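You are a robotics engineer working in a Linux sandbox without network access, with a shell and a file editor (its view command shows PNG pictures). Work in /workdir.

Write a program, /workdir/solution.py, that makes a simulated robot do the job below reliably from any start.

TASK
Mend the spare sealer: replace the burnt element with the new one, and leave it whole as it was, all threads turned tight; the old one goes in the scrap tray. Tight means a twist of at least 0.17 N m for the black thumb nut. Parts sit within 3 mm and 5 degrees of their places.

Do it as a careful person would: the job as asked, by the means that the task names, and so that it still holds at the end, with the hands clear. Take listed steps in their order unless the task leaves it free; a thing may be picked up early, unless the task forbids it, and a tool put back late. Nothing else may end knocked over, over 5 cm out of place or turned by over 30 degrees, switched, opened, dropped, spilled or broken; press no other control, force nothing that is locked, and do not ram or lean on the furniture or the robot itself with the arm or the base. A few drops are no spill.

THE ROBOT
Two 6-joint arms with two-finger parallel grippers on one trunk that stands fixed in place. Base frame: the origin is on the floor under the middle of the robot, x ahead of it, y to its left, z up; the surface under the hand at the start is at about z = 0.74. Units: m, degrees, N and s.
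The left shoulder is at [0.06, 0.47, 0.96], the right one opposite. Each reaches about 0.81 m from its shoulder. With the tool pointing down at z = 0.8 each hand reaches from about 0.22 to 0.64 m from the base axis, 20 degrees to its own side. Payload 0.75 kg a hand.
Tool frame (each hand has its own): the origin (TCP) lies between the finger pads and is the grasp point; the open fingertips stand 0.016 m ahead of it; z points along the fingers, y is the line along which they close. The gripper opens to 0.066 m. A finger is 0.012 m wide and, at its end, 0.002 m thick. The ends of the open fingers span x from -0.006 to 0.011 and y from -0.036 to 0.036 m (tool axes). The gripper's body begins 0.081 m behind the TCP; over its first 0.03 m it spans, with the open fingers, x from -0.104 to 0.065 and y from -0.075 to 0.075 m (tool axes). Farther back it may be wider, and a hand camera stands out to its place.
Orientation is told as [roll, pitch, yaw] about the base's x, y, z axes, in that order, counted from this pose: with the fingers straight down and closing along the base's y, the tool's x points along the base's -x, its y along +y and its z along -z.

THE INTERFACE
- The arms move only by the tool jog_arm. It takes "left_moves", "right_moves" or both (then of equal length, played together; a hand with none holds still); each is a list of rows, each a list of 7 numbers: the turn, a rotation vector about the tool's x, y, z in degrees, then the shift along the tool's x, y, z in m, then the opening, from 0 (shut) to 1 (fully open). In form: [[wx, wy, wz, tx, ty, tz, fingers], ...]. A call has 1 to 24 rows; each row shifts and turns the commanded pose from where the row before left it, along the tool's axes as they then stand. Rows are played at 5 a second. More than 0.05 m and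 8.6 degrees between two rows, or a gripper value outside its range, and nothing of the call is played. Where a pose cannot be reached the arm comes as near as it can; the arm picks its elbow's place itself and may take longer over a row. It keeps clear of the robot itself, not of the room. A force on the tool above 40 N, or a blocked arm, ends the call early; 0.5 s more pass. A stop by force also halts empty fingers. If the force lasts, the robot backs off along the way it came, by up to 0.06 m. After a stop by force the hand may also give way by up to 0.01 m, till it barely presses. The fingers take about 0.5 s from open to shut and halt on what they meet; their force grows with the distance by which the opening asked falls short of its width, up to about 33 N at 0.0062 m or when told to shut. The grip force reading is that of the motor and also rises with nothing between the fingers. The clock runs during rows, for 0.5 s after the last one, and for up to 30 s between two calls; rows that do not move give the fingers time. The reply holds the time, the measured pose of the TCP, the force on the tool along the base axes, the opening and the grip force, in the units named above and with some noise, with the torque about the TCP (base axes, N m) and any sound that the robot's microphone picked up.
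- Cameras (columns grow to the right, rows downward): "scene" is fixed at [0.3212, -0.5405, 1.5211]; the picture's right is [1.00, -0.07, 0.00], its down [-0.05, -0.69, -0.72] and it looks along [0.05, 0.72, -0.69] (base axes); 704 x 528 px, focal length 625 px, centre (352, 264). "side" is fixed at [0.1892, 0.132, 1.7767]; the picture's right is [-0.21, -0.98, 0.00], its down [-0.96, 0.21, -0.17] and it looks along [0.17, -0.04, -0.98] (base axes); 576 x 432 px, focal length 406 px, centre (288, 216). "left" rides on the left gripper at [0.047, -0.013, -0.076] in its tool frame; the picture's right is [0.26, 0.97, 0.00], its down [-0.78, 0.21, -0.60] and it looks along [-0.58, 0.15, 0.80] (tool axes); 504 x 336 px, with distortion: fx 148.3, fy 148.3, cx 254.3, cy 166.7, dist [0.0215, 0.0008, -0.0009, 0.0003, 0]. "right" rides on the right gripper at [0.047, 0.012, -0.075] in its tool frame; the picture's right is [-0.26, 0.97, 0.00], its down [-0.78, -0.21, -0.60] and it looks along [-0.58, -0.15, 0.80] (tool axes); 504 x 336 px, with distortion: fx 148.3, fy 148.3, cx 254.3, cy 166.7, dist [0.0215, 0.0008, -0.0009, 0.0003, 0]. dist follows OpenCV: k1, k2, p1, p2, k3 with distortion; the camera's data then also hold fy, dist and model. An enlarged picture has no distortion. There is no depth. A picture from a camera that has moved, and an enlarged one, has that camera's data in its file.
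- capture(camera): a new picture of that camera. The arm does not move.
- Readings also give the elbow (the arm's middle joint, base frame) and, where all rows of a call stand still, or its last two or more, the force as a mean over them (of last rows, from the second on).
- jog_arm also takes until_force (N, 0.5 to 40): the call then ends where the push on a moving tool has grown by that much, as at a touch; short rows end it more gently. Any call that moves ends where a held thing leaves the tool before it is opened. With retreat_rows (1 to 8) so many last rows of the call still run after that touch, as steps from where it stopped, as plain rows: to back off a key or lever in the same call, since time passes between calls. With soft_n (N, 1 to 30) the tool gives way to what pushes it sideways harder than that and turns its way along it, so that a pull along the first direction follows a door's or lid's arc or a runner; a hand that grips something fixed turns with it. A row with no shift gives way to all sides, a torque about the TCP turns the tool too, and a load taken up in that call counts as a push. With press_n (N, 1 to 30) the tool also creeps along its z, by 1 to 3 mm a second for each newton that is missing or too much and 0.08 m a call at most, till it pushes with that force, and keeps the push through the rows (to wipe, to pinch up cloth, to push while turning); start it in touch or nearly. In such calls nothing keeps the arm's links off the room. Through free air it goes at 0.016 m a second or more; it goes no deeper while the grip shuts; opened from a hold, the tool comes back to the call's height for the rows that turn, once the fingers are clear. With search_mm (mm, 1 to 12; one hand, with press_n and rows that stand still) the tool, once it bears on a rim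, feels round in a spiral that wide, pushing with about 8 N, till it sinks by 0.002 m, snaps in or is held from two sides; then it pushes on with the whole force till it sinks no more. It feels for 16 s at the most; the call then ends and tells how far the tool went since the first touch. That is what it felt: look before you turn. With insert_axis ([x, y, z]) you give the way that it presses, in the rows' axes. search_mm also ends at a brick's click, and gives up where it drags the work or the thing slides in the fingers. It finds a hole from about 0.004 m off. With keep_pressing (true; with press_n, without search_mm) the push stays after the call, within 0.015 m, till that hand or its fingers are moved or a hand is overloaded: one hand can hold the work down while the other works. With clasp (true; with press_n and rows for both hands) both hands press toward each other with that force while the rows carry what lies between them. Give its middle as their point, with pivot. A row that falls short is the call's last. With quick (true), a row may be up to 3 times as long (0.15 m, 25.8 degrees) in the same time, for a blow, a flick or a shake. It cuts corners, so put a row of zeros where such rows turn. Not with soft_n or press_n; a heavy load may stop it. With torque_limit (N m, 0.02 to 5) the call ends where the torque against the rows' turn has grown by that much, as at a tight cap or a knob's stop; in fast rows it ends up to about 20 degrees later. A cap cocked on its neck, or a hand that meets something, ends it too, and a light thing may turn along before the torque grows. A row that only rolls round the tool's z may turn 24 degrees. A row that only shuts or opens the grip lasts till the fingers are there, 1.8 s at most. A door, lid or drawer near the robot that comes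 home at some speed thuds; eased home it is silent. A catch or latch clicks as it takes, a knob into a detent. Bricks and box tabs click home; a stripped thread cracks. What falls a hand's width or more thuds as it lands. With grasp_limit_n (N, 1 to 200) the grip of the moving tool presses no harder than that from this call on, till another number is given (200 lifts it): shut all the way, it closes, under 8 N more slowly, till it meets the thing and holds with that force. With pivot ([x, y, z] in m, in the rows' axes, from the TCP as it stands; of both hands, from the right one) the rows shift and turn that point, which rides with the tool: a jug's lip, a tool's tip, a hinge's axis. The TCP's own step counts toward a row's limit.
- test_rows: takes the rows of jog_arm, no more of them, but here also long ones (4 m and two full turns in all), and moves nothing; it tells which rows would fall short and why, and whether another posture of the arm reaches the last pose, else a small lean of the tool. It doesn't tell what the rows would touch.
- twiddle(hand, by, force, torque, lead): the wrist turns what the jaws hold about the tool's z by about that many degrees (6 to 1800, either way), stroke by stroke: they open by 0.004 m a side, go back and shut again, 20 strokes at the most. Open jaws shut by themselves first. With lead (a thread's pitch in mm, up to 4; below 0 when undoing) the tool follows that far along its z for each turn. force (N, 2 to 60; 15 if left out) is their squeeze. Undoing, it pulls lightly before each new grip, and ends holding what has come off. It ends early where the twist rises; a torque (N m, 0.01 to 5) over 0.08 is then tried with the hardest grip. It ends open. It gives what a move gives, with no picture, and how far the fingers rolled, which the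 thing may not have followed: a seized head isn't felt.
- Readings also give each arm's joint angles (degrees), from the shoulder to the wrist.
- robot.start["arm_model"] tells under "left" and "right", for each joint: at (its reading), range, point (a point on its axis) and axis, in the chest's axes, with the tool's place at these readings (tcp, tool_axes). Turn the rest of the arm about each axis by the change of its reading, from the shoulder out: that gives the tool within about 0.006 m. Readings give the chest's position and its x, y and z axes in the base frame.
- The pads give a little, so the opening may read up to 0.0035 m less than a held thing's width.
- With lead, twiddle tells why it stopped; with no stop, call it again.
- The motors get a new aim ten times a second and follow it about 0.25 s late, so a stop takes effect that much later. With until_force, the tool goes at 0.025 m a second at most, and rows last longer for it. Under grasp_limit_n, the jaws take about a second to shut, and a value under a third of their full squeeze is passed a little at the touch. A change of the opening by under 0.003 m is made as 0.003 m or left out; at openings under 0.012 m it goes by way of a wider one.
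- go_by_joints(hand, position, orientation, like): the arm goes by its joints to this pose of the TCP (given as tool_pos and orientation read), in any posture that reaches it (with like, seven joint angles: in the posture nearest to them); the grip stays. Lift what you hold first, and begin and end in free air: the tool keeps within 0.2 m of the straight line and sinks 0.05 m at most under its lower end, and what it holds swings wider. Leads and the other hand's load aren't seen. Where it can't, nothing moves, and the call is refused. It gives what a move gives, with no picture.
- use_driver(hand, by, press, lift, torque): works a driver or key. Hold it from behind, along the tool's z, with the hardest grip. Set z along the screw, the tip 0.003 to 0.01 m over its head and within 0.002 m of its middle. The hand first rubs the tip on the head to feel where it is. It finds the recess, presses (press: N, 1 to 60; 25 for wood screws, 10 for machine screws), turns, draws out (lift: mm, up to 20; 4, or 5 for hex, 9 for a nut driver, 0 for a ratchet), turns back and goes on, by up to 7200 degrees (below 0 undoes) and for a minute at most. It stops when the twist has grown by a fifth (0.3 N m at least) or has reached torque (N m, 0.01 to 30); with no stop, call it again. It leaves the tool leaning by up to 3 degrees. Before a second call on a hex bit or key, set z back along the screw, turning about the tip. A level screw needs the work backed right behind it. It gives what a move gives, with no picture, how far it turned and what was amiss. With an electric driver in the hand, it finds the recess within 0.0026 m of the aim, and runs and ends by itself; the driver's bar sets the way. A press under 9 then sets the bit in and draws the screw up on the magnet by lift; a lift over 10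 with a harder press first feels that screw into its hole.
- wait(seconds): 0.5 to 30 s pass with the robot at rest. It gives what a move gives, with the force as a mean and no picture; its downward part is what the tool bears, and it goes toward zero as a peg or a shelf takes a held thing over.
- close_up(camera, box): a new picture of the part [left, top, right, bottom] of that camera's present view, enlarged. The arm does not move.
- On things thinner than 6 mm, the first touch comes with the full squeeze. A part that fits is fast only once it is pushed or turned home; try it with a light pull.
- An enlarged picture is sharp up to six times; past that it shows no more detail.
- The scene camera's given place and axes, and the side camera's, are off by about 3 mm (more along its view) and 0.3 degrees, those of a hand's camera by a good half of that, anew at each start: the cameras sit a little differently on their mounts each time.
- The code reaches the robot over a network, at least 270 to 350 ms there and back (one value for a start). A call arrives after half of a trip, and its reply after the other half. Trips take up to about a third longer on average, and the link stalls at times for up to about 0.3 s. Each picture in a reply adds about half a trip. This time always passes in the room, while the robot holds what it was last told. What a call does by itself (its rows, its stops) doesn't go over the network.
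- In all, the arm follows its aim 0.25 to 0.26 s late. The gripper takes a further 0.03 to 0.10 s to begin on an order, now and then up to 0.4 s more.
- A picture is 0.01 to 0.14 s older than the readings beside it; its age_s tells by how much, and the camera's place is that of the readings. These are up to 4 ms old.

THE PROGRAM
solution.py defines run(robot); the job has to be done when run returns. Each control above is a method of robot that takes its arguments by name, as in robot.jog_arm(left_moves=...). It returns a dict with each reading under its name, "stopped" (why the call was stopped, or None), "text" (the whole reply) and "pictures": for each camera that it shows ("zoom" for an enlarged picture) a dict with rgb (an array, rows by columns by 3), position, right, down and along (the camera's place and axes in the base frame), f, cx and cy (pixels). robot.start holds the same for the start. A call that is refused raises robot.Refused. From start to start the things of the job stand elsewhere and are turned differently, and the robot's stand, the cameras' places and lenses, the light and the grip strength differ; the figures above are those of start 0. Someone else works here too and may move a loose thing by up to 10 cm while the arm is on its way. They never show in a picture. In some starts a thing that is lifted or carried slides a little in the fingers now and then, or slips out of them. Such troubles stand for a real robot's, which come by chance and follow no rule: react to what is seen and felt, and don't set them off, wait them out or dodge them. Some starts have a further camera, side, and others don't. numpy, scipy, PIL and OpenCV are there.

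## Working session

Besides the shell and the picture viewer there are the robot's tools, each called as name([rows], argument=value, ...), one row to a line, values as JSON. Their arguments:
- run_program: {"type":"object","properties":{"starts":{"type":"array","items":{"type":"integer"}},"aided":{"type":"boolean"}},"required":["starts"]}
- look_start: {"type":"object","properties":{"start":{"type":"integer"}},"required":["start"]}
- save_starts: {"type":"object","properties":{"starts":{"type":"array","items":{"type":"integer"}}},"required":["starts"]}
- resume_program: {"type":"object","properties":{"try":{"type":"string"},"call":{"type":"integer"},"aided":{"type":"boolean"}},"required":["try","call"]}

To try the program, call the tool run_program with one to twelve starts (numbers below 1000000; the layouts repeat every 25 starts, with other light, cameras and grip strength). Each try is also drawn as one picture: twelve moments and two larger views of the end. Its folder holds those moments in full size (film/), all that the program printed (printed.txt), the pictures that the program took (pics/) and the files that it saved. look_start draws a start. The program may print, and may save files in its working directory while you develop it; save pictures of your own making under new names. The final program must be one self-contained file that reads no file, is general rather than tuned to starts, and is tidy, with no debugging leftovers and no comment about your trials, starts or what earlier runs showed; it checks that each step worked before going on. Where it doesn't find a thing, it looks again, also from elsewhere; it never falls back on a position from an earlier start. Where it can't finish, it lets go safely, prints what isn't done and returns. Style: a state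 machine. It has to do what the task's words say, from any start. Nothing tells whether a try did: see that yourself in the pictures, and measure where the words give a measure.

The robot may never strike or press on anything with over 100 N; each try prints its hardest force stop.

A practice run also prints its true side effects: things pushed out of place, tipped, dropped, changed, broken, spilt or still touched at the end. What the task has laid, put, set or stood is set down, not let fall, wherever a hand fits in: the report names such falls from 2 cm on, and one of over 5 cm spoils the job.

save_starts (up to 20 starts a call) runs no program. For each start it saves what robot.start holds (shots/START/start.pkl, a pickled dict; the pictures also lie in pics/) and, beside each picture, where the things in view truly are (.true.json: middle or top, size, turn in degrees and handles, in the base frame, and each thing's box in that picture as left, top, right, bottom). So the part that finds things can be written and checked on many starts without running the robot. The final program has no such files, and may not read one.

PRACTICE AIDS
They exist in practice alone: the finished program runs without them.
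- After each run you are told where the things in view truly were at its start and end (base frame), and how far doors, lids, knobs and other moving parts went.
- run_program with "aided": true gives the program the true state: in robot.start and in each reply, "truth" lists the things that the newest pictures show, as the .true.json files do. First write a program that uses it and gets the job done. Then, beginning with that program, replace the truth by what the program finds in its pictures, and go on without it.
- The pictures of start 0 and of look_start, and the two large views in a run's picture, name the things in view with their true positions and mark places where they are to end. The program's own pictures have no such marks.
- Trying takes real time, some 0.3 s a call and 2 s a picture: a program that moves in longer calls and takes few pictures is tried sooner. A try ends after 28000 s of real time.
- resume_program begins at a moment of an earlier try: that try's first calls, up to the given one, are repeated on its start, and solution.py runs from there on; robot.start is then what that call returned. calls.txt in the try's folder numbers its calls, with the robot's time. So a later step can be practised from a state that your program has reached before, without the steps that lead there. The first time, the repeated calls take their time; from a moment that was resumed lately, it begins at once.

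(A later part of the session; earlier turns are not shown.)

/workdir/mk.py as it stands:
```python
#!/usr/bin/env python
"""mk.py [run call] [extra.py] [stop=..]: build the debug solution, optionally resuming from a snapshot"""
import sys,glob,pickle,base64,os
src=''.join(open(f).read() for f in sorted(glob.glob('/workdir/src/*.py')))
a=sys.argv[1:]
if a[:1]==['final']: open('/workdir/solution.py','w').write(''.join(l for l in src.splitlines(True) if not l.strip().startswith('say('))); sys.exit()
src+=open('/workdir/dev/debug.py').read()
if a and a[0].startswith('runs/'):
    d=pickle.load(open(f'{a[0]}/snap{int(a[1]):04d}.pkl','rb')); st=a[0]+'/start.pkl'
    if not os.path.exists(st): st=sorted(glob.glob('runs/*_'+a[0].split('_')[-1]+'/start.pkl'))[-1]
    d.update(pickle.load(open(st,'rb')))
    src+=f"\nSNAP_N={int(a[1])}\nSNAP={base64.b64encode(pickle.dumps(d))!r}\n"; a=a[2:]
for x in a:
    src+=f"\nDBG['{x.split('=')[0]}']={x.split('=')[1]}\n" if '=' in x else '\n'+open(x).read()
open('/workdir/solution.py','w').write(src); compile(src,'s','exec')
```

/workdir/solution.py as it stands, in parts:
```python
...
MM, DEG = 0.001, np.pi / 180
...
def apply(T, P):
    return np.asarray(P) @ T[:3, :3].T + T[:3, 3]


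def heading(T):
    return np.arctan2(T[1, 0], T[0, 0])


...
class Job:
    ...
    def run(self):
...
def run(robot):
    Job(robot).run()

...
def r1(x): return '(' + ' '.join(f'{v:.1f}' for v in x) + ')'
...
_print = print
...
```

View /workdir/runs/030_start93/film.png

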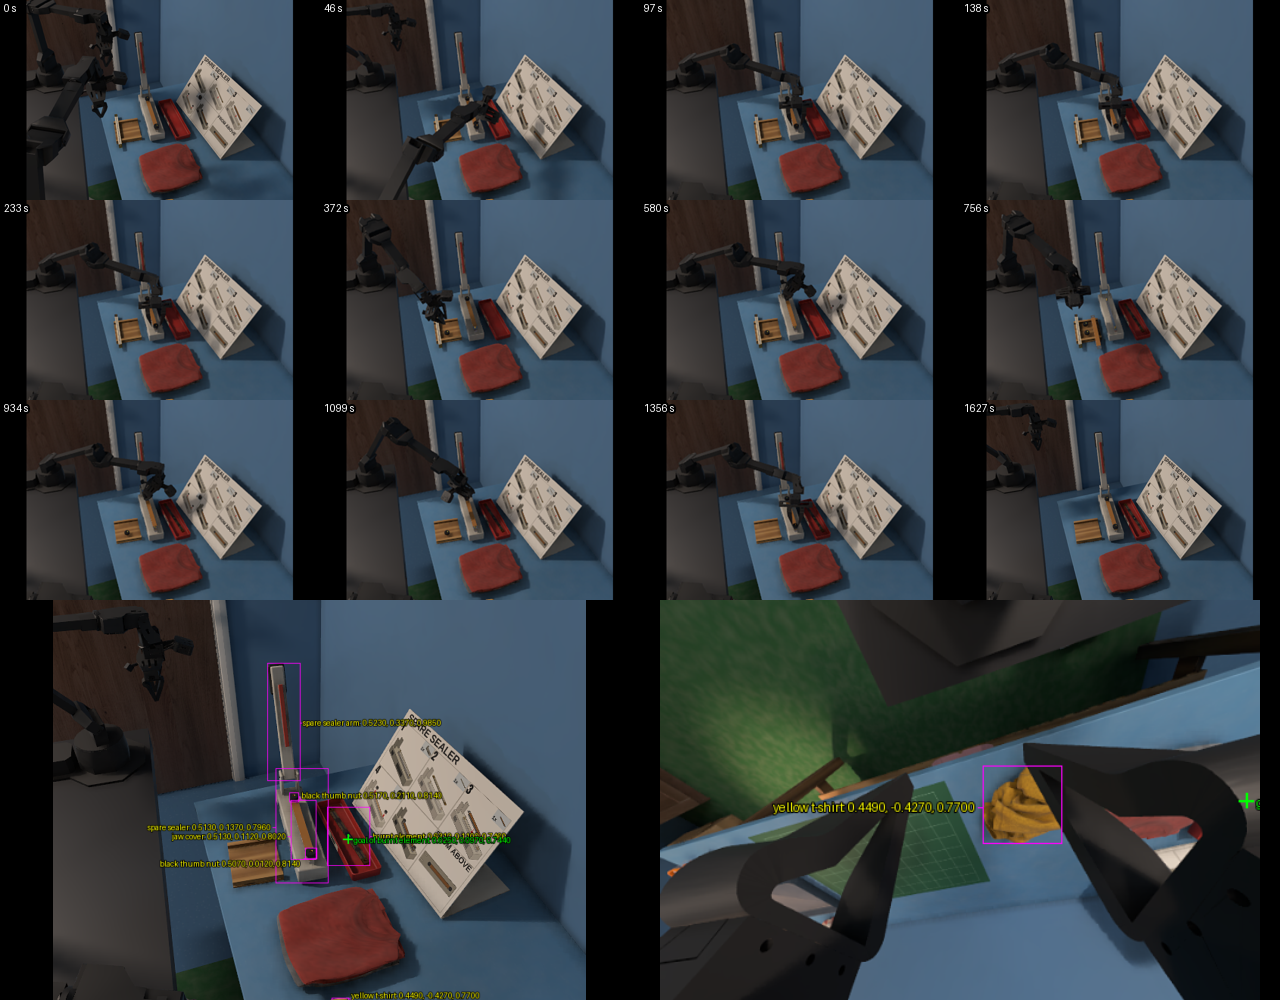

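```bash
cd /workdir && ./mk.py runs/029_start83 491 "stop='tighten'" && sed -n 488,496p runs/029_start83/calls.txt | cut -c1-160
```

```text
488 867.9 s close_up
489 868.4 s close_up
490 870.0 s jog_arm
491 873.5 s jog_arm
492 876.5 s jog_arm
493 876.8 s close_up
494 878.7 s jog_arm
495 879.0 s close_up
496 879.6 s close_up
```

resume_program(try="029_start83", call=491)

```text
start 83: the program ran to its end; ended at 935 s after 50 calls; force stops 0; side effects: none; picture: runs/031_start83/film.png
truly, at the start (base frame, m): spare sealer middle [0.429, 0.115, 0.796], turned -78.0 degrees; new element middle [0.267, 0.06, 0.758], turned -81.0 degrees; jaw cover middle [0.434, 0.09, 0.802], turned -78.0 degrees; black thumb nut middle [0.414, 0.188, 0.814], turned -78.0 degrees; black thumb nut middle [0.454, -0.007, 0.814], turned -78.0 degrees; scrap tray top [0.549, 0.117, 0.744], turned -77.0 degrees; spare sealer arm middle [0.388, 0.312, 0.985], turned to 115.0 degrees (shut 0.0, open 115.0); strip rest middle [0.31, 0.066, 0.748], turned -81.0 degrees; folded red t-shirt middle [0.494, -0.18, 0.771], turned -75.0 degrees; folded grey t-shirt middle [0.491, -0.177, 0.75], turned -78.0 degrees; scrap tray middle [0.549, 0.117, 0.753], turned -77.0 degrees
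truly, at the end (base frame, m): spare sealer middle [0.429, 0.115, 0.796], turned -78.0 degrees; new element middle [0.434, 0.09, 0.802], turned -78.0 degrees; jaw cover middle [0.434, 0.09, 0.802], turned -78.0 degrees; black thumb nut middle [0.413, 0.188, 0.818], turned -18.0 degrees; black thumb nut middle [0.308, 0.046, 0.752], turned -55.0 degrees; burnt element middle [0.515, 0.102, 0.746], turned -79.0 degrees; scrap tray top [0.509, 0.108, 0.744], turned -79.0 degrees; scrap tray middle [0.509, 0.108, 0.753], turned -79.0 degrees; strip rest middle [0.31, 0.066, 0.748], turned -81.0 degrees; spare sealer arm middle [0.388, 0.312, 0.985], turned to 115.0 degrees (shut 0.0, open 115.0); sealer leaflet middle [0.715, 0.176, 0.873], turned -73.0 degrees; yellow t-shirt middle [0.473, -0.432, 0.77], its own corners (two of the hem, then the upper outer ends) [[0.393, -0.429, 0.742], [0.469, -0.462, 0.744], [0.481, -0.518, 0.741], [0.399, -0.358, 0.741]], the middle of its top edge [0.575, -0.433, 0.749], 17% lying open; folded grey t-shirt middle [0.491, -0.177, 0.75], turned -78.0 degrees; folded red t-shirt middle [0.494, -0.18, 0.771], turned -75.0 degrees
truly, parts that move: spare sealer arm turns from 0 (shut) to 115 (open) degrees: 115 at the start, 115 to 115 on the way, 115 at the end
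```

```bash
cd /workdir && rm -rf bak/src_ctx9 && cp -r src bak/src_ctx9 && ./mk.py final && python -m py_compile solution.py && wc solution.py && grep -n "say\|DBG\|truth\|pickle\|open(\|imwrite\|imread\|sleep" solution.py; python -m pyflakes solution.py 2>&1 | head; grep -n "#" solution.py; cat src/b_vision.py src/c_shapes.py
```

```text
 1635 10455 78866 solution.py
python3.13: No module named pyflakes
19:# ---------------------------------------------------------------- rigid motions
114:# ---------------------------------------------------------------- pictures
316:# ---------------------------------------------------------------- shapes, in mm
317:# The sealer's frame lies on the table midway between the studs, x toward its free end, y away from the robot.
318:# Every other thing has its frame in the middle of its underside, x along its length.
457:# ---------------------------------------------------------------- the arms
715:# ---------------------------------------------------------------- what is where
985:# ---------------------------------------------------------------- keeping clear
1260:# ---------------------------------------------------------------- the job
1334:    # ------------------------------------------------------------ pieces of the states
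1427:    # ------------------------------------------------------------ the states

# ---------------------------------------------------------------- pictures

LUM, WARM, SAT, GOLD = np.eye(4)
COOL, ANY = 0.13 * LUM - 0.4 * WARM, np.zeros(4)
WHITE, ORANGE, RED, WOOD, BLUE, BLACK = range(6)
HUES = np.array([(0.1, 0.08), (0.85, 0.5), (1.05, 0.06), (0.66, 0.4), (-0.52, -0.2)])


def sample(image, uv):
    uv = uv.astype(np.float32)
    return cv2.remap(image, uv[..., 0], uv[..., 1], cv2.INTER_LINEAR, borderMode=cv2.BORDER_REPLICATE)


class View:
    """One undistorted picture, with the maps that edges and colours are read from."""

    def __init__(self, pic):
        self.rgb = np.asarray(pic["rgb"])
        self.f, self.c = pic["f"], np.array([pic["cx"], pic["cy"]]) - 0.5
        axes = np.array([pic["right"], pic["down"], pic["along"]]).T
        self.pose = frame(Rotation.from_matrix(axes).as_matrix(), pic["position"])
        self.size = np.array(self.rgb.shape[1::-1])
        self.smooth = cv2.GaussianBlur(self.rgb.astype(np.float32), (0, 0), 0.7)
        r, g, b = cv2.split(np.log(self.smooth + 12))
        self.maps = cv2.merge([(r + g + b) / 3, r - b, np.hypot(r - b, 1.15 * (g - (r + b) / 2)), g - b])
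        self.clear = np.ones(self.rgb.shape[:2], np.uint8)

    def pixels(self, P):
        return P[..., :2] / np.maximum(P[..., 2:], MM) * self.f + self.c

    def hide(self, P, margin=2):
        """Leave out what the convex hull of these points (camera frame) covers."""
        hull = cv2.convexHull(np.clip(self.pixels(P), -2e4, 2e4).round().astype(np.int32))
        cv2.fillConvexPoly(self.clear, hull, 0)
        cv2.polylines(self.clear, [hull], True, 0, 2 * margin)

    def sees(self, uv, margin=2):
        inside = ((uv > margin) & (uv < self.size - 1 - margin)).all(-1)
        i = np.clip(uv, 0, self.size - 1).astype(int)
        return inside & (self.clear[i[..., 1], i[..., 0]] > 0)

    def colours(self, P):
        """For world points (rows by columns): how much each colour shows there, from -1 to 1; 0 if unseen."""
        P = apply(inv(self.pose), P)
        uv = self.pixels(P)
        m = sample(self.maps, uv)
        light = np.clip((m[..., 0] - np.percentile(self.maps[::4, ::4, 0], 85) + 1.0) / 0.3, 0, 1)
        off = np.hypot(m[..., 1, None] - HUES[:, 0], 1.5 * (m[..., 3, None] - HUES[:, 1]))
        score = np.clip((0.45 - off) / 0.2, 0, 1)
        black = np.clip((0.47 - m[..., 2]) / 0.2, 0, 1) * (1 - light)
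        score[..., WHITE] *= light
        return np.dstack([(2 * score - 1) * (1 - black)[..., None], 2 * black - 1]) * (self.sees(uv) & (P[..., 2] > 0.02))[..., None]


def spots(xs, ys, z, colour, weight=1.0):
    """Rows of: point, the colour that it has (weight above 0) or has not, weight."""
    return np.array([(x * MM, y * MM, z * MM, colour, weight) for x in xs for y in ys])


def surround(box, colour, eye, margin, weight):
    """Spots round a box (mm) that lack its colour as seen from eye; weight is that of all together."""
    lo, hi = np.array(box, float)
    out = np.array([margin, margin, 0])
    xs, ys = [np.linspace(lo[k] - margin, hi[k] + margin, int((hi[k] - lo[k]) / 20) + 3) for k in (0, 1)]
    S = np.vstack([spots(*pair, z, colour) for z in (lo[2], hi[2]) for pair in ((xs[1:-1], ys[[0, -1]]), (xs[[0, -1]], ys[1:-1]))])
    S = unhidden(S, eye, [(lo - out / 2, hi + out / 2)], np.inf)
    S[:, 4] = -weight / len(S)
    return S


def locate(view, pattern, centre, span, yaws, base, step, count=3):
    """The level poses at height base near centre at which a colour pattern suits the view best, as (score up to 1, pose)."""
    pad, n = int(0.21 / step), int(span / step)
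    x, y = np.meshgrid(*[c + step * np.arange(-n - pad, n + pad + 1) for c in centre], indexing="ij")
    layers, scores = {}, []
    for yaw in yaws:
        T = flat(*centre, yaw, base)
        S = pattern(apply(inv(T), view.pose[:3, 3]))
        total = np.zeros((2 * n + 1, 2 * n + 1), np.float32)
        for (i, j), (z, colour, w) in zip((S[:, :3] @ T[:2, :3].T / step).round().astype(int) + pad, S[:, 2:]):
            if z not in layers:
                layers[z] = view.colours(np.dstack([x, y, 0 * x + base + z])).transpose(2, 0, 1).copy()
            total += w * layers[z][int(colour), i:i + 2 * n + 1, j:j + 2 * n + 1]
        scores.append(cv2.GaussianBlur(total, (0, 0), 0.7) / np.abs(S[:, 4]).sum())
    scores, found, near = np.array(scores), [], int(12 * MM / step)
    for _ in range(count):
        k, i, j = np.unravel_index(scores.argmax(), scores.shape)
        found.append((float(scores[k, i, j]), flat(x[i + pad, 0], y[0, j + pad], yaws[k], base)))
        scores[:, max(0, i - near):i + near + 1, max(0, j - near):j + near + 1] = -1
    return found


def edge(P, tangent, out, rise, weight=1.0):
    """Rows of: point, tangent, outward direction, the map that rises outward, weight."""
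    parts = ((tangent, 3), (out, 3), (rise, 4), (weight, 1))
    return np.hstack([P] + [np.broadcast_to(v, (len(P), k)) for v, k in parts])


def line(a, b, out, rise, n, weight=1.0):
    a, b = np.array(a, float) * MM, np.array(b, float) * MM
    return edge(a + ((np.arange(n) + 0.5) / n)[:, None] * (b - a), unit(b - a), out, rise, weight)


def arc(centre, r, rise, n, mid=0.0, half=np.pi, weight=1.0):
    a = mid + half * ((np.arange(n) + 0.5) * 2 / n - 1)
    out = np.c_[np.cos(a), np.sin(a), 0 * a]
    return edge((np.array(centre) + r * out) * MM, np.cross(EZ, out), out, rise, weight)


def outline(box, r, eye, rise, pitch):
    """The silhouette of a box with edges rounded by r (mm), as seen from eye."""
    ends, rows = np.array(box, float) + [[r], [-r]], []
    for k, axis in enumerate(np.eye(3)):
        i, j = (k + 1) % 3, (k + 2) % 3
        for si, sj, s in np.ndindex(2, 2, 2):
            a = ends[0].copy()
            a[i], a[j] = ends[si, i], ends[sj, j]
            d = (eye / MM - a) * (1 - axis)
            sine = min(1.0, r / np.linalg.norm(d))
            n = (2 * s - 1) * np.cross(axis, unit(d)) * np.sqrt(1 - sine ** 2) + unit(d) * sine
            if n[i] * (si - 0.5) >= 0 and n[j] * (sj - 0.5) >= 0:
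                length = ends[1, k] - ends[0, k]
                rows.append(line(a + r * n, a + r * n + axis * length, n, rise, max(2, round(length / pitch))))
    return np.vstack(rows)


def unhidden(rows, eye, boxes, depth=1.0):
    """The rows whose sight lines from eye, followed to depth times their length, meet none of the boxes (mm)."""
    d = rows[:, :3] - eye + 1e-9
    for lo, hi in np.array(boxes) * MM:
        t0, t1 = (lo - eye) / d, (hi - eye) / d
        near, far = np.minimum(t0, t1).max(1), np.maximum(t0, t1).min(1)
        keep = ~((near < far) & (near < depth) & (far > 0))
        rows, d = rows[keep], d[keep]
    return rows


def match(view, T, E, reach, floor=0.09):
    """Seek each model edge within reach pixels along its normal: edges in view, places, normals, found."""
    P = apply(T, E[:, :3])
    uv = view.pixels(P)
    seen = (P[:, 2] > 0.02) & view.sees(uv)
    E, P, uv = E[seen], P[seen], uv[seen]
    if not len(E):
        return E, uv, uv, np.zeros(0, bool)
    t = unit(view.pixels(P + 1e-4 * E[:, 3:6] @ T[:3, :3].T) - uv)
    n = np.c_[t[:, 1], -t[:, 0]]
    n *= np.sign((n * (view.pixels(P + 1e-4 * E[:, 6:9] @ T[:3, :3].T) - uv)).sum(1) + 1e-12)[:, None]
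    s, i = np.arange(-reach - 2, reach + 3), np.arange(len(E))

    def profile(image, centre, s):
        at = centre[:, None] + s[None, :, None] * n[:, None]
        level = sum(sample(image, at + k * t[:, None]) for k in (-2, 0, 2)) / 3
        return (level[:, 2:] - level[:, :-2]) * view.sees(at[:, 1:-1], 0)[..., None]

    change, rise = profile(view.maps, uv, s), E[:, None, 9:13]
    slope = np.where(rise.any(-1), (change * rise).sum(-1), 0.7 * np.linalg.norm(change, axis=-1))
    mid, s = slope[:, 1:-1], s[2:-2]
    peaks = np.where((mid >= slope[:, :-2]) & (mid >= slope[:, 2:]), mid, 0)
    k = (peaks * (1 - 0.5 * (s / reach) ** 2)).argmax(1)
    uv, found = uv + s[k, None] * n, peaks[i, k] > floor
    change = profile(view.smooth, uv, np.arange(-3, 4))
    slope = (change * change[:, 2:3]).sum(-1)
    k = slope[:, 1:-1].argmax(1)
    a, b, c = slope[i, k], slope[i, k + 1], slope[i, k + 2]
    off = k - 1 + np.clip(0.5 * (c - a) / np.maximum(2 * b - a - c, 1e-6), -0.5, 0.5)
    return E, uv + off[:, None] * n, n, found


class Fit:
    """The pose of an edge model in views of one camera place, from a guess T with covariance prior."""

    def __init__(self, views, T, model, prior, reach=8):
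        self.T, self.cov, self.step = T, prior, np.zeros(6)
        weight = np.linalg.inv(prior)
        for wide in [r for r in (20, 13, 8, 5, 3) if r <= reach] + [2, 2]:
            E = model(inv(self.T)[:3, 3])
            found = [(v, max(2, round(wide * np.sqrt(v.f / 200)))) for v in views]
            found = [(v, r) + match(v, self.T, E, r) for v, r in found]
            for _ in range(4):
                A, g, self.hits, self.seen = weight.copy(), weight @ self.step, 0.0, 0.0
                for v, r, e, uv, n, ok in found:
                    self.seen += e[:, 13].sum()
                    e, uv, n = e[ok], uv[ok], n[ok]
                    P = apply(self.T, e[:, :3])
                    miss = ((v.pixels(P) - uv) * n).sum(1)
                    d = v.f / P[:, 2:] * np.c_[n, -(n * P[:, :2]).sum(1) / P[:, 2]] @ self.T[:3, :3]
                    J = np.c_[d, np.cross(e[:, :3], d)]
                    w = e[:, 13] / (1 + (miss / (0.4 * r)) ** 2) ** 2 / (0.4 * r) ** 2
                    A, g = A + J.T @ (J * w[:, None]), g + J.T @ (w * miss)
                    self.hits += e[np.abs(miss) < 1.0, 13].sum()
                self.cov = np.linalg.inv(A)
                self.T = self.T @ twist(-self.cov @ g)
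                self.step = untwist(inv(T) @ self.T)
        self.share = self.hits / max(self.seen, 1.0)


def spread(x, y, z, roll, pitch, yaw):
    """A pose covariance from standard deviations in mm and degrees."""
    return np.diag(np.array([x * MM, y * MM, z * MM, roll * DEG, pitch * DEG, yaw * DEG]) ** 2)


# ---------------------------------------------------------------- shapes, in mm
# The sealer's frame lies on the table midway between the studs, x toward its free end, y away from the robot.
# Every other thing has its frame in the middle of its underside, x along its length.

STUD_X, STUD_TOP, THREAD = 100, 78, 4.8
BODY = ((-175.1, -36, 4.6), (124.9, 36, 48))
CHEEKS = ((-176, -26, 48), (-142, 26, 113))
PRESS_ARM = ((-300, -18, 100), (-140, 18, 360))
LABELS = ((-35.2, 64.6, 12.8, 38.8), (-146, -115.8, 13.8, 35.7))
NUT = ((-12, -12, 0), (12, 12, 14))
COVER = ((-109, -10, 0), (109, 10, 9))
ELEMENT = ((-109, -7, 0), (109, 7, 5))
REST = ((-70, -60, 0), (70, 60, 16))
RAILS = (((-65.3, -60, 0), (-55, 60, 16)), ((55, -60, 0), (65.3, 60, 16)))
TRAY = ((-135, -37.5, 0), (135, 37.5, 26))
NUT_SEAT, COVER_SEAT, ELEMENT_SEAT = 66.5, 57.5, 60
OPENING = 66


def body_pattern(eye):
    top = np.vstack([spots(range(-130, 121, 25), (-29, 29), 47, WHITE), spots((119,), (-24, 24), 47, WHITE, 3)])
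    end = unhidden(np.vstack([spots((137,), (-24, -8, 8, 24), z, WHITE, -1.5) for z in (0, 47)]), eye, [BODY], np.inf)
    return np.vstack([unhidden(top, eye, [((-112, -10, 48), (112, 10, 67))]), end, surround(BODY, WHITE, eye, 12, 24)])


def rest_pattern(eye):
    return np.vstack([spots((-45, -15, 15, 45), (-20, 0, 20, 52), 5, WOOD), spots((-60, 60), (-55, -20, 0, 20, 55), 16, WOOD),
                      surround(REST, WOOD, eye, 9, 26)])


def tray_pattern(eye):
    return np.vstack([spots(np.linspace(-127, 127, 9), (-30, 0, 30), 26, RED), surround(TRAY, RED, eye, 9, 27)])


def strip_pattern(box, colour, plates):
    """plates: whether the metal ends show the strip's colour (1) or not (-1)."""
    def pattern(eye):
        top = box[1][2]
        return np.vstack([spots(range(-60, 61, 20), (-4, 4), top, colour), spots((-85, 85), (-4, 4), top, colour, 2),
                          spots((-96, 96), (-4, 4), top, colour, 2 * plates), surround(box, colour, eye, 7, 24)])
    return pattern


def nut_pattern(eye):
    return np.vstack([spots((-6, 6), (-6, 6), 14, BLACK), spots((-8, 8), (0,), 14, BLACK), spots((0,), (-8, 8), 14, BLACK),
                      surround(NUT, BLACK, eye, 6, 8)])


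def body_edges(eye):
    E = [outline(BODY, 5.2, eye, SAT - 0.35 * LUM, 5)]
    y = BODY[0][1]
    if eye[1] < (y - 10) * MM:
        for x0, x1, z0, z1 in LABELS:
            E += [line((x0, y, z0), (x1, y, z0), -EZ, LUM, 8), line((x0, y, z1), (x1, y, z1), EZ, LUM, 8),
                  line((x0, y, z0), (x0, y, z1), -EX, LUM, 5), line((x1, y, z0), (x1, y, z1), EX, LUM, 5)]
    return unhidden(np.vstack(E), eye, [((-110, -10, 48), (110, 10, 67))])


def stud_edges(eye):
    """The stud's frame lies on the table under it."""
    side = np.cross(EZ, unit(eye * (1, 1, 0)))
    E = [line(s * 2.52 * side + 68 * EZ, s * 2.52 * side + 75.5 * EZ, s * side, ANY, 6) for s in (-1, 1)]
    return np.vstack(E + [arc((0, 0, STUD_TOP), 1.6, ANY, 4, np.arctan2(-eye[1], -eye[0]), 0.9)])


def nut_edges(eye):
    away = np.arctan2(-eye[1], -eye[0])
    half = np.pi - np.arccos(min(1.0, 11.4 * MM / np.hypot(*eye[:2])))
    return np.vstack([arc((0, 0, 14), 3.9, -GOLD, 16), arc((0, 0, 13.7), 11.6, ANY, 16, away, half, 0.5)])


def flanks(eye, half, bottom, top):
    """y and z of the two long edges that bound a bar as seen from eye."""
    return [(side * half, top if side * eye[1] < half * MM else bottom) for side in (-1, 1)]


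def strip_edges(eye, lines, plate, joint, end):
    """A strip: lines (y, z, map, weight) along its middle part, and the metal plates, with the map and weight of their joints and ends."""
    half, _, top = plate
    E = [line((-85, y, z), (85, y, z), np.sign(y) * EY, rise, 34, w) for y, z, rise, w in lines]
    for e in (-1, 1):
        E += [line((e * x, -half, top), (e * x, half, top), e * EX, rise, 8, w) for x, rise, w in ((90.9, *joint), (109.1, *end))]
        E += [line((e * 91, y, z), (e * 109, y, z), np.sign(y) * EY, ANY, 6) for y, z in flanks(eye, *plate)]
    return np.vstack(E)


def cover_edges(eye):
    return strip_edges(eye, [(y, 9, -1.5 * GOLD, 1) for y in (-9.62, 9.62)], (9.85, 7.5, 9), (-WARM, 3), (ANY, 1))


def element_edges(band, joint):
    """band: the y of the heating band's edges where these are clear; joint: the weight of the plates' joints."""
    def edges(eye):
        lines = [(y, z, ANY, 1) for y, z in flanks(eye, 6.9, 0, 5)] + [(y, 5, WARM + LUM, 0.4) for y in band]
        return strip_edges(eye, lines, (7, 0, 5), (GOLD, joint), (-1.5 * GOLD, 2))
    return edges


def rest_edges(eye):
    boxes = (((-70, -60, 0), (70, 60, 5)),) + RAILS
    E = np.vstack([outline(box, 0.3, eye, COOL, 6) for box in boxes])
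    return unhidden(E, eye, np.array(boxes) + [[0.7], [-0.7]], np.inf)


def tray_edges(eye):
    """Its foot lies in shadow and counts less; its short ends count more."""
    E = outline(TRAY, 4, eye, COOL, 8)
    E[:, 13] = np.where(E[:, 2] < 10 * MM, 0.3, 1) * np.where(E[:, 3] == 0, 2, 1)
    return E


def placed(model, T):
    """An edge model, put at the pose T of another frame."""
    def edges(eye):
        E = model(apply(inv(T), eye)).copy()
        E[:, :9] = (E[:, :9].reshape(-1, 3) @ T[:3, :3].T).reshape(-1, 9)
        E[:, :3] += T[:3, 3]
        return E
    return edges


def finger_edges(width):
    """The outline of the fingers' ends, in the tool frame."""
    E = []
    for s in (-1, 1):
        y = s * (width / 2 - 0.1)
        a, b, c = np.array([(8.9, y + s * 1.7, 15.5), (8.9, y, 15.5), (-1.1, y, 15.4)])
        front, rear = np.array([(0.161, s * 0.543, -1), (-0.369, s * 0.104, -1)])
        E += [line(a + front, a + 16 * front, EX, ANY, 12), line(b - EX, c + EX, EZ, ANY, 10),
              line(c + rear, c + 16 * rear, -EX, ANY, 12)]
    return np.vstack(E)


def finger_corners(width, side):
    """Corners of one finger's hull, in the tool frame."""
    P = np.array([(8.9, 0, 15.5), (8.9, 1.8, 15.5), (-1.1, 0, 15.5), (-1.1, 1.8, 15.5), (13, 17, -12), (20, 26, -38),
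                  (25, 26, -48), (23, 6, -52), (-23, 6.5, -44), (-26, 9, -52), (-26, 24, -52), (24, 26, -68),
                  (20, 9, -68), (-20, 10, -68), (-20, 24, -68)], float)
    return (P + (0, width / 2, 0)) * (MM, side * MM, MM)
```

save_starts(starts=[1003,2017,5105,10008,20311,44412,70713,100014,150015,222216,300117,345618,456719,500020,612321,700022,801223,900000,950001,999902])

```text
shots/1003: start.pkl, pics/000_scene.true.json, pics/000_right.true.json, pics/000_left.true.json, pics/000_side.true.json
shots/2017: start.pkl, pics/000_scene.true.json, pics/000_right.true.json, pics/000_left.true.json, pics/000_side.true.json
shots/5105: start.pkl, pics/000_scene.true.json, pics/000_right.true.json, pics/000_left.true.json, pics/000_side.true.json
shots/10008: start.pkl, pics/000_scene.true.json, pics/000_right.true.json, pics/000_left.true.json, pics/000_side.true.json
shots/20311: start.pkl, pics/000_scene.true.json, pics/000_right.true.json, pics/000_left.true.json, pics/000_side.true.json
shots/44412: start.pkl, pics/000_scene.true.json, pics/000_right.true.json, pics/000_left.true.json, pics/000_side.true.json
shots/70713: start.pkl, pics/000_scene.true.json, pics/000_right.true.json, pics/000_left.true.json, pics/000_side.true.json
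shots/100014: start.pkl, pics/000_scene.true.json, pics/000_right.true.json, pics/000_left.true.json, pics/000_side.true.json
shots/150015: start.pkl, pics/000_scene.true.json, pics/000_right.true.json, pics/000_left.true.json, pics/000_side.true.json
shots/222216: start.pkl, pics/000_scene.true.json, pics/000_right.true.json, pics/000_left.true.json, pics/000_side.true.json
shots/300117: start.pkl, pics/000_scene.true.json, pics/000_right.true.json, pics/000_left.true.json, pics/000_side.true.json
shots/345618: start.pkl, pics/000_scene.true.json, pics/000_right.true.json, pics/000_left.true.json, pics/000_side.true.json
shots/456719: start.pkl, pics/000_scene.true.json, pics/000_right.true.json, pics/000_left.true.json, pics/000_side.true.json
shots/500020: start.pkl, pics/000_scene.true.json, pics/000_right.true.json, pics/000_left.true.json, pics/000_side.true.json
shots/612321: start.pkl, pics/000_scene.true.json, pics/000_right.true.json, pics/000_left.true.json, pics/000_side.true.json
shots/700022: start.pkl, pics/000_scene.true.json, pics/000_right.true.json, pics/000_left.true.json, pics/000_side.true.json
shots/801223: start.pkl, pics/000_scene.true.json, pics/000_right.true.json, pics/000_left.true.json, pics/000_side.true.json
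shots/900000: start.pkl, pics/000_scene.true.json, pics/000_right.true.json, pics/000_left.true.json, pics/000_side.true.json
shots/950001: start.pkl, pics/000_scene.true.json, pics/000_right.true.json, pics/000_left.true.json, pics/000_side.true.json
shots/999902: start.pkl, pics/000_scene.true.json, pics/000_right.true.json, pics/000_left.true.json, pics/000_side.true.json
```

```bash
cd /workdir && cp solution.py bak/final_candidate.py && cat > dev/noside.py <<'E'
def EXPERIMENT(job):
    job.link.fixed.pop('side')
    try: job.run()
    finally:
        s = job.scene
        _print('believed', *[f"{t.name} {r1(apply(t.pose, p)[:2] / MM)} {heading(t.pose) / DEG:.0f}" for t, p in ((s.sealer, (-.025, 0, 0)), (s.new, (0, 0, 0)), (s.tray, (0, 0, 0)), (s.rest, (0, 0, 0)))], 'troubles', job.troubles)
E
./mk.py dev/noside.py "stop='undo'"
```

```text
(no output)
```

run_program(starts=[1003,10008,20311,100014,150015,345618,612321,801223])

```text
start 1003: the program ran to its end; ended at 57 s after 33 calls; force stops 0; side effects: none; picture: runs/033_start1003/film.png
truly, at the start (base frame, m): spare sealer middle [0.465, 0.076, 0.796], turned -72.0 degrees; new element middle [0.281, 0.03, 0.758], turned -77.0 degrees; jaw cover middle [0.472, 0.052, 0.802], turned -72.0 degrees; black thumb nut middle [0.442, 0.147, 0.814], turned -72.0 degrees; black thumb nut middle [0.503, -0.043, 0.814], turned -72.0 degrees; scrap tray top [0.577, 0.073, 0.744], turned -78.0 degrees; spare sealer arm middle [0.404, 0.267, 0.985], turned to 115.0 degrees (shut 0.0, open 115.0); strip rest middle [0.323, 0.04, 0.748], turned -77.0 degrees; folded red t-shirt middle [0.516, -0.223, 0.771], turned -76.0 degrees; folded grey t-shirt middle [0.513, -0.22, 0.75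], turned -79.0 degrees; scrap tray middle [0.577, 0.073, 0.753], turned -78.0 degrees
truly, at the end (base frame, m): spare sealer middle [0.465, 0.076, 0.796], turned -72.0 degrees; new element middle [0.281, 0.03, 0.758], turned -77.0 degrees; jaw cover middle [0.472, 0.052, 0.802], turned -72.0 degrees; black thumb nut middle [0.442, 0.147, 0.814], turned -72.0 degrees; black thumb nut middle [0.503, -0.043, 0.814], turned -72.0 degrees; burnt element middle [0.472, 0.052, 0.802], turned -72.0 degrees; scrap tray top [0.577, 0.073, 0.744], turned -78.0 degrees; strip rest middle [0.323, 0.04, 0.748], turned -77.0 degrees; spare sealer arm middle [0.404, 0.267, 0.985], turned to 115.0 degrees (shut 0.0, open 115.0); scrap tray middle [0.577, 0.073, 0.753], turned -78.0 degrees; folded grey t-shirt middle [0.513, -0.22, 0.75], turned -79.0 degrees; folded red t-shirt middle [0.516, -0.223, 0.771], turned -76.0 degrees
truly, parts that move: spare sealer arm turns from 0 (shut) to 115 (open) degrees: 115 at the start, 115 to 115 on the way, 115 at the end
believed sealer (465.1 73.5) -72 new element (280.5 26.9) -77 scrap tray (579.3 71.3) -77 strip rest (323.7 37.8) -77 troubles 0

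start 10008: the program ran to its end; ended at 59 s after 34 calls; force stops 0; side effects: none; picture: runs/033_start10008/film.png
truly, at the start (base frame, m): spare sealer middle [0.429, 0.115, 0.796], turned -78.0 degrees; new element middle [0.267, 0.06, 0.758], turned -81.0 degrees; jaw cover middle [0.434, 0.09, 0.802], turned -78.0 degrees; black thumb nut middle [0.414, 0.188, 0.814], turned -78.0 degrees; black thumb nut middle [0.454, -0.007, 0.814], turned -78.0 degrees; burnt element middle [0.434, 0.09, 0.802], turned -78.0 degrees; scrap tray top [0.549, 0.117, 0.744], turned -77.0 degrees; spare sealer arm middle [0.388, 0.312, 0.985], turned to 115.0 degrees (shut 0.0, open 115.0); strip rest middle [0.31, 0.066, 0.748], turned -81.0 degrees; folded red t-shirt middle [0.494, -0.18, 0.771], turned -75.0 degrees; folded grey t-shirt middle [0.491, -0.177, 0.75], turned -78.0 degrees; scrap tray middle [0.549, 0.117, 0.753], turned -77.0 degrees; sealer leaflet middle [0.715, 0.176, 0.873], turned -73.0 degrees
truly, at the end (base frame, m): spare sealer middle [0.429, 0.115, 0.796], turned -78.0 degrees; new element middle [0.267, 0.06, 0.758], turned -81.0 degrees; jaw cover middle [0.434, 0.09, 0.802], turned -78.0 degrees; black thumb nut middle [0.414, 0.188, 0.814], turned -78.0 degrees; black thumb nut middle [0.454, -0.007, 0.814], turned -78.0 degrees; burnt element middle [0.434, 0.09, 0.802], turned -78.0 degrees; scrap tray top [0.549, 0.117, 0.744], turned -77.0 degrees; strip rest middle [0.31, 0.066, 0.748], turned -81.0 degrees; spare sealer arm middle [0.388, 0.312, 0.985], turned to 115.0 degrees (shut 0.0, open 115.0); scrap tray middle [0.549, 0.117, 0.753], turned -77.0 degrees; folded grey t-shirt middle [0.491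, -0.177, 0.75], turned -78.0 degrees; folded red t-shirt middle [0.494, -0.18, 0.771], turned -75.0 degrees
truly, parts that move: spare sealer arm turns from 0 (shut) to 115 (open) degrees: 115 at the start, 115 to 115 on the way, 115 at the end
believed sealer (437.9 120.4) -78 new element (276.1 64.6) -81 scrap tray (560.5 123.8) -76 strip rest (319.9 71.2) -81 troubles 0

start 20311: the program ran to its end; ended at 54 s after 33 calls; force stops 0; side effects: none; picture: runs/033_start20311/film.png
truly, at the start (base frame, m): spare sealer middle [0.467, -0.069, 0.796], turned -91.0 degrees; new element middle [0.288, -0.046, 0.758], turned -97.0 degrees; jaw cover middle [0.467, -0.094, 0.802], turned -91.0 degrees; black thumb nut middle [0.468, 0.006, 0.814], turned -91.0 degrees; black thumb nut middle [0.465, -0.194, 0.814], turned -91.0 degrees; burnt element middle [0.467, -0.094, 0.802], turned -91.0 degrees; scrap tray top [0.589, -0.103, 0.744], turned -94.0 degrees; spare sealer arm middle [0.471, 0.132, 0.985], turned to 115.0 degrees (shut 0.0, open 115.0); strip rest middle [0.332, -0.051, 0.748], turned -97.0 degrees; scrap tray middle [0.589, -0.103, 0.753], turned -94.0 degrees; folded red t-shirt middle [0.446, -0.369, 0.771], turned -93.0 degrees; folded grey t-shirt middle [0.443, -0.365, 0.75], turned -96.0 degrees
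truly, at the end (base frame, m): spare sealer middle [0.467, -0.069, 0.796], turned -91.0 degrees; new element middle [0.288, -0.046, 0.758], turned -97.0 degrees; jaw cover middle [0.467, -0.094, 0.802], turned -91.0 degrees; black thumb nut middle [0.468, 0.006, 0.814], turned -91.0 degrees; black thumb nut middle [0.465, -0.194, 0.814], turned -91.0 degrees; burnt element middle [0.467, -0.094, 0.802], turned -91.0 degrees; scrap tray top [0.589, -0.103, 0.744], turned -94.0 degrees; strip rest middle [0.332, -0.051, 0.748], turned -97.0 degrees; spare sealer arm middle [0.471, 0.132, 0.985], turned to 115.0 degrees (shut 0.0, open 115.0); scrap tray middle [0.589, -0.103, 0.753], turned -94.0 degrees; folded red t-shirt middle [0.446, -0.369, 0.771], turned -93.0 degrees; folded grey t-shirt middle [0.443, -0.365, 0.75], turned -96.0 degrees
truly, parts that move: spare sealer arm turns from 0 (shut) to 115 (open) degrees: 115 at the start, 115 to 115 on the way, 115 at the end
believed sealer (474.0 -71.9) -91 new element (294.7 -48.3) -97 scrap tray (598.5 -106.1) -95 strip rest (338.8 -52.8) -97 troubles 0

start 100014: the program ran to its end; ended at 55 s after 33 calls; force stops 0; side effects: none; picture: runs/033_start100014/film.png
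truly, at the start (base frame, m): spare sealer middle [0.473, 0.106, 0.796], turned -77.0 degrees; new element middle [0.306, -0.031, 0.758], turned -79.0 degrees; jaw cover middle [0.478, 0.081, 0.802], turned -77.0 degrees; black thumb nut middle [0.456, 0.179, 0.814], turned -77.0 degrees; black thumb nut middle [0.5, -0.016, 0.814], turned -77.0 degrees; burnt element middle [0.478, 0.081, 0.802], turned -77.0 degrees; scrap tray top [0.588, 0.085, 0.744], turned -80.0 degrees; spare sealer arm middle [0.429, 0.302, 0.985], turned to 115.0 degrees (shut 0.0, open 115.0); strip rest middle [0.35, -0.023, 0.748], turned -79.0 degrees; scrap tray middle [0.588, 0.085, 0.753], turned -80.0 degrees; folded red t-shirt middle [0.518, -0.209, 0.771], turned -78.0 degrees; folded grey t-shirt middle [0.514, -0.206, 0.75], turned -81.0 degrees
truly, at the end (base frame, m): spare sealer middle [0.473, 0.106, 0.796], turned -77.0 degrees; new element middle [0.306, -0.031, 0.758], turned -79.0 degrees; jaw cover middle [0.478, 0.081, 0.802], turned -77.0 degrees; black thumb nut middle [0.456, 0.179, 0.814], turned -77.0 degrees; black thumb nut middle [0.5, -0.016, 0.814], turned -77.0 degrees; burnt element middle [0.478, 0.081, 0.802], turned -77.0 degrees; scrap tray top [0.588, 0.085, 0.744], turned -80.0 degrees; strip rest middle [0.35, -0.023, 0.748], turned -79.0 degrees; folded red t-shirt middle [0.518, -0.209, 0.771], turned -78.0 degrees; folded grey t-shirt middle [0.514, -0.206, 0.75], turned -81.0 degrees; spare sealer arm middle [0.429, 0.302, 0.985], turned to 115.0 degrees (shut 0.0, open 115.0); scrap tray middle [0.588, 0.085, 0.753], turned -80.0 degrees
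truly, parts that move: spare sealer arm turns from 0 (shut) to 115 (open) degrees: 115 at the start, 115 to 115 on the way, 115 at the end
believed sealer (481.3 97.8) -78 new element (314.2 -39.0) -80 scrap tray (599.5 76.1) -80 strip rest (357.8 -30.5) -80 troubles 0

start 150015: the program ran to its end; ended at 53 s after 33 calls; force stops 0; side effects: none; picture: runs/033_start150015/film.png
truly, at the start (base frame, m): spare sealer middle [0.51, -0.105, 0.796], turned -105.0 degrees; new element middle [0.317, -0.059, 0.758], turned -104.0 degrees; jaw cover middle [0.503, -0.13, 0.802], turned -105.0 degrees; black thumb nut middle [0.529, -0.033, 0.814], turned -105.0 degrees; black thumb nut middle [0.478, -0.226, 0.814], turned -105.0 degrees; scrap tray top [0.616, -0.156, 0.744], turned -103.0 degrees; spare sealer arm middle [0.561, 0.089, 0.985], turned to 115.0 degrees (shut 0.0, open 115.0); strip rest middle [0.36, -0.07, 0.748], turned -104.0 degrees; folded red t-shirt middle [0.435, -0.398, 0.771], turned -102.0 degrees; folded grey t-shirt middle [0.433, -0.394, 0.75], turned -104.0 degrees; scrap tray middle [0.616, -0.156, 0.753], turned -103.0 degrees; yellow t-shirt middle [0.305, -0.614, 0.77], its own corners (two of the hem, then the upper outer ends) [[0.234, -0.576, 0.742], [0.288, -0.639, 0.744], [0.274, -0.695, 0.741], [0.271, -0.515, 0.741]], the middle of its top edge [0.395, -0.66, 0.749], 17% lying open
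truly, at the end (base frame, m): spare sealer middle [0.51, -0.105, 0.796], turned -105.0 degrees; new element middle [0.317, -0.059, 0.758], turned -104.0 degrees; jaw cover middle [0.503, -0.13, 0.802], turned -105.0 degrees; black thumb nut middle [0.529, -0.033, 0.814], turned -105.0 degrees; black thumb nut middle [0.478, -0.226, 0.814], turned -105.0 degrees; scrap tray top [0.616, -0.156, 0.744], turned -103.0 degrees; strip rest middle [0.36, -0.07, 0.748], turned -104.0 degrees; spare sealer arm middle [0.561, 0.089, 0.985], turned to 115.0 degrees (shut 0.0, open 115.0); scrap tray middle [0.616, -0.156, 0.753], turned -103.0 degrees; folded grey t-shirt middle [0.433, -0.394, 0.75], turned -104.0 degrees; folded red t-shirt middle [0.435, -0.398, 0.771], turned -102.0 degrees
truly, parts that move: spare sealer arm turns from 0 (shut) to 115 (open) degrees: 115 at the start, 115 to 115 on the way, 115 at the end
believed sealer (509.6 -106.1) -106 new element (317.2 -57.6) -104 scrap tray (619.7 -157.4) -105 strip rest (360.2 -67.4) -104 troubles 0

start 345618: the program ran to its end; ended at 55 s after 32 calls; force stops 0; side effects: none; picture: runs/033_start345618/film.png
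truly, at the start (base frame, m): spare sealer middle [0.517, 0.137, 0.796], turned -92.0 degrees; new element middle [0.342, 0.089, 0.758], turned -94.0 degrees; jaw cover middle [0.516, 0.112, 0.802], turned -92.0 degrees; black thumb nut middle [0.519, 0.212, 0.814], turned -92.0 degrees; black thumb nut middle [0.512, 0.012, 0.814], turned -92.0 degrees; scrap tray top [0.625, 0.097, 0.744], turned -87.0 degrees; spare sealer arm middle [0.524, 0.337, 0.985], turned to 115.0 degrees (shut 0.0, open 115.0); strip rest middle [0.386, 0.086, 0.748], turned -94.0 degrees; folded red t-shirt middle [0.516, -0.185, 0.771], turned -86.0 degrees; folded grey t-shirt middle [0.513, -0.181, 0.75], turned -89.0 degrees; scrap tray middle [0.625, 0.097, 0.753], turned -87.0 degrees
truly, at the end (base frame, m): spare sealer middle [0.517, 0.137, 0.796], turned -92.0 degrees; new element middle [0.342, 0.089, 0.758], turned -94.0 degrees; jaw cover middle [0.516, 0.112, 0.802], turned -92.0 degrees; black thumb nut middle [0.519, 0.212, 0.814], turned -92.0 degrees; black thumb nut middle [0.512, 0.012, 0.814], turned -92.0 degrees; scrap tray top [0.625, 0.097, 0.744], turned -87.0 degrees; strip rest middle [0.386, 0.086, 0.748], turned -94.0 degrees; scrap tray middle [0.625, 0.097, 0.753], turned -87.0 degrees; folded red t-shirt middle [0.516, -0.185, 0.771], turned -86.0 degrees; folded grey t-shirt middle [0.513, -0.181, 0.75], turned -89.0 degrees; spare sealer arm middle [0.524, 0.337, 0.985], turned to 115.0 degrees (shut 0.0, open 115.0)
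truly, parts that move: spare sealer arm turns from 0 (shut) to 115 (open) degrees: 115 at the start, 115 to 115 on the way, 115 at the end
believed sealer (517.3 139.8) -92 new element (342.6 90.0) -92 scrap tray (626.8 100.6) -87 strip rest (387.6 87.6) -93 troubles 0

start 612321: the program ran to its end; ended at 55 s after 33 calls; force stops 0; side effects: none; picture: runs/033_start612321/film.png
truly, at the start (base frame, m): spare sealer middle [0.446, 0.055, 0.796], turned -77.0 degrees; new element middle [0.272, 0.035, 0.758], turned -81.0 degrees; jaw cover middle [0.451, 0.03, 0.802], turned -77.0 degrees; black thumb nut middle [0.429, 0.128, 0.814], turned -77.0 degrees; black thumb nut middle [0.474, -0.067, 0.814], turned -77.0 degrees; scrap tray top [0.56, 0.042, 0.744], turned -78.0 degrees; spare sealer arm middle [0.4, 0.25, 0.985], turned to 115.0 degrees (shut 0.0, open 115.0); strip rest middle [0.316, 0.042, 0.748], turned -81.0 degrees; folded red t-shirt middle [0.5, -0.254, 0.771], turned -76.0 degrees; folded grey t-shirt middle [0.496, -0.251, 0.75], turned -79.0 degrees; scrap tray middle [0.56, 0.042, 0.753], turned -78.0 degrees
truly, at the end (base frame, m): spare sealer middle [0.446, 0.055, 0.796], turned -77.0 degrees; new element middle [0.272, 0.035, 0.758], turned -81.0 degrees; jaw cover middle [0.451, 0.03, 0.802], turned -77.0 degrees; black thumb nut middle [0.429, 0.128, 0.814], turned -77.0 degrees; black thumb nut middle [0.474, -0.067, 0.814], turned -77.0 degrees; scrap tray top [0.56, 0.042, 0.744], turned -78.0 degrees; strip rest middle [0.316, 0.042, 0.748], turned -81.0 degrees; spare sealer arm middle [0.4, 0.25, 0.985], turned to 115.0 degrees (shut 0.0, open 115.0); scrap tray middle [0.56, 0.042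, 0.753], turned -78.0 degrees; folded red t-shirt middle [0.5, -0.254, 0.771], turned -76.0 degrees; folded grey t-shirt middle [0.496, -0.251, 0.75], turned -79.0 degrees
truly, parts that move: spare sealer arm turns from 0 (shut) to 115 (open) degrees: 115 at the start, 115 to 115 on the way, 115 at the end
believed sealer (450.7 54.5) -77 new element (277.3 33.7) -80 scrap tray (565.2 42.4) -78 strip rest (321.2 41.5) -80 troubles 0

start 801223: the program ran to its end; ended at 65 s after 37 calls; force stops 0; side effects: none; picture: runs/033_start801223/film.png
truly, at the start (base frame, m): spare sealer middle [0.472, -0.059, 0.796], turned -98.0 degrees; new element middle [0.302, -0.011, 0.758], turned -113.0 degrees; jaw cover middle [0.468, -0.084, 0.802], turned -98.0 degrees; black thumb nut middle [0.482, 0.015, 0.814], turned -98.0 degrees; black thumb nut middle [0.454, -0.183, 0.814], turned -98.0 degrees; scrap tray top [0.584, -0.108, 0.744], turned -98.0 degrees; spare sealer arm middle [0.5, 0.14, 0.985], turned to 115.0 degrees (shut 0.0, open 115.0); strip rest middle [0.342, -0.028, 0.748], turned -113.0 degrees; folded red t-shirt middle [0.425, -0.365, 0.771], turned -97.0 degrees; folded grey t-shirt middle [0.422, -0.361, 0.75], turned -99.0 degrees; scrap tray middle [0.584, -0.108, 0.753], turned -98.0 degrees; sealer leaflet middle [0.776, -0.132, 0.873], turned -90.0 degrees; yellow t-shirt middle [0.313, -0.591, 0.77], its own corners (two of the hem, then the upper outer ends) [[0.239, -0.56, 0.742], [0.298, -0.618, 0.744], [0.29, -0.674, 0.741], [0.271, -0.495, 0.741]], the middle of its top edge [0.407, -0.629, 0.749], 17% lying open
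truly, at the end (base frame, m): spare sealer middle [0.472, -0.059, 0.796], turned -98.0 degrees; new element middle [0.302, -0.011, 0.758], turned -113.0 degrees; jaw cover middle [0.468, -0.084, 0.802], turned -98.0 degrees; black thumb nut middle [0.482, 0.015, 0.814], turned -98.0 degrees; black thumb nut middle [0.454, -0.183, 0.814], turned -98.0 degrees; scrap tray top [0.584, -0.108, 0.744], turned -98.0 degrees; strip rest middle [0.342, -0.028, 0.748], turned -113.0 degrees; spare sealer arm middle [0.5, 0.14, 0.985], turned to 115.0 degrees (shut 0.0, open 115.0); scrap tray middle [0.584, -0.108, 0.753], turned -98.0 degrees; folded grey t-shirt middle [0.422, -0.361, 0.75], turned -99.0 degrees; folded red t-shirt middle [0.425, -0.365, 0.771], turned -97.0 degrees
truly, parts that move: spare sealer arm turns from 0 (shut) to 115 (open) degrees: 115 at the start, 115 to 115 on the way, 115 at the end
believed sealer (474.7 -58.5) -98 new element (304.3 -9.6) -113 scrap tray (590.9 -107.9) -97 strip rest (345.5 -26.4) -113 troubles 0
```

```bash
cd /workdir && ./mk.py final && cmp solution.py bak/final_candidate.py && echo same
```

```text
same
```

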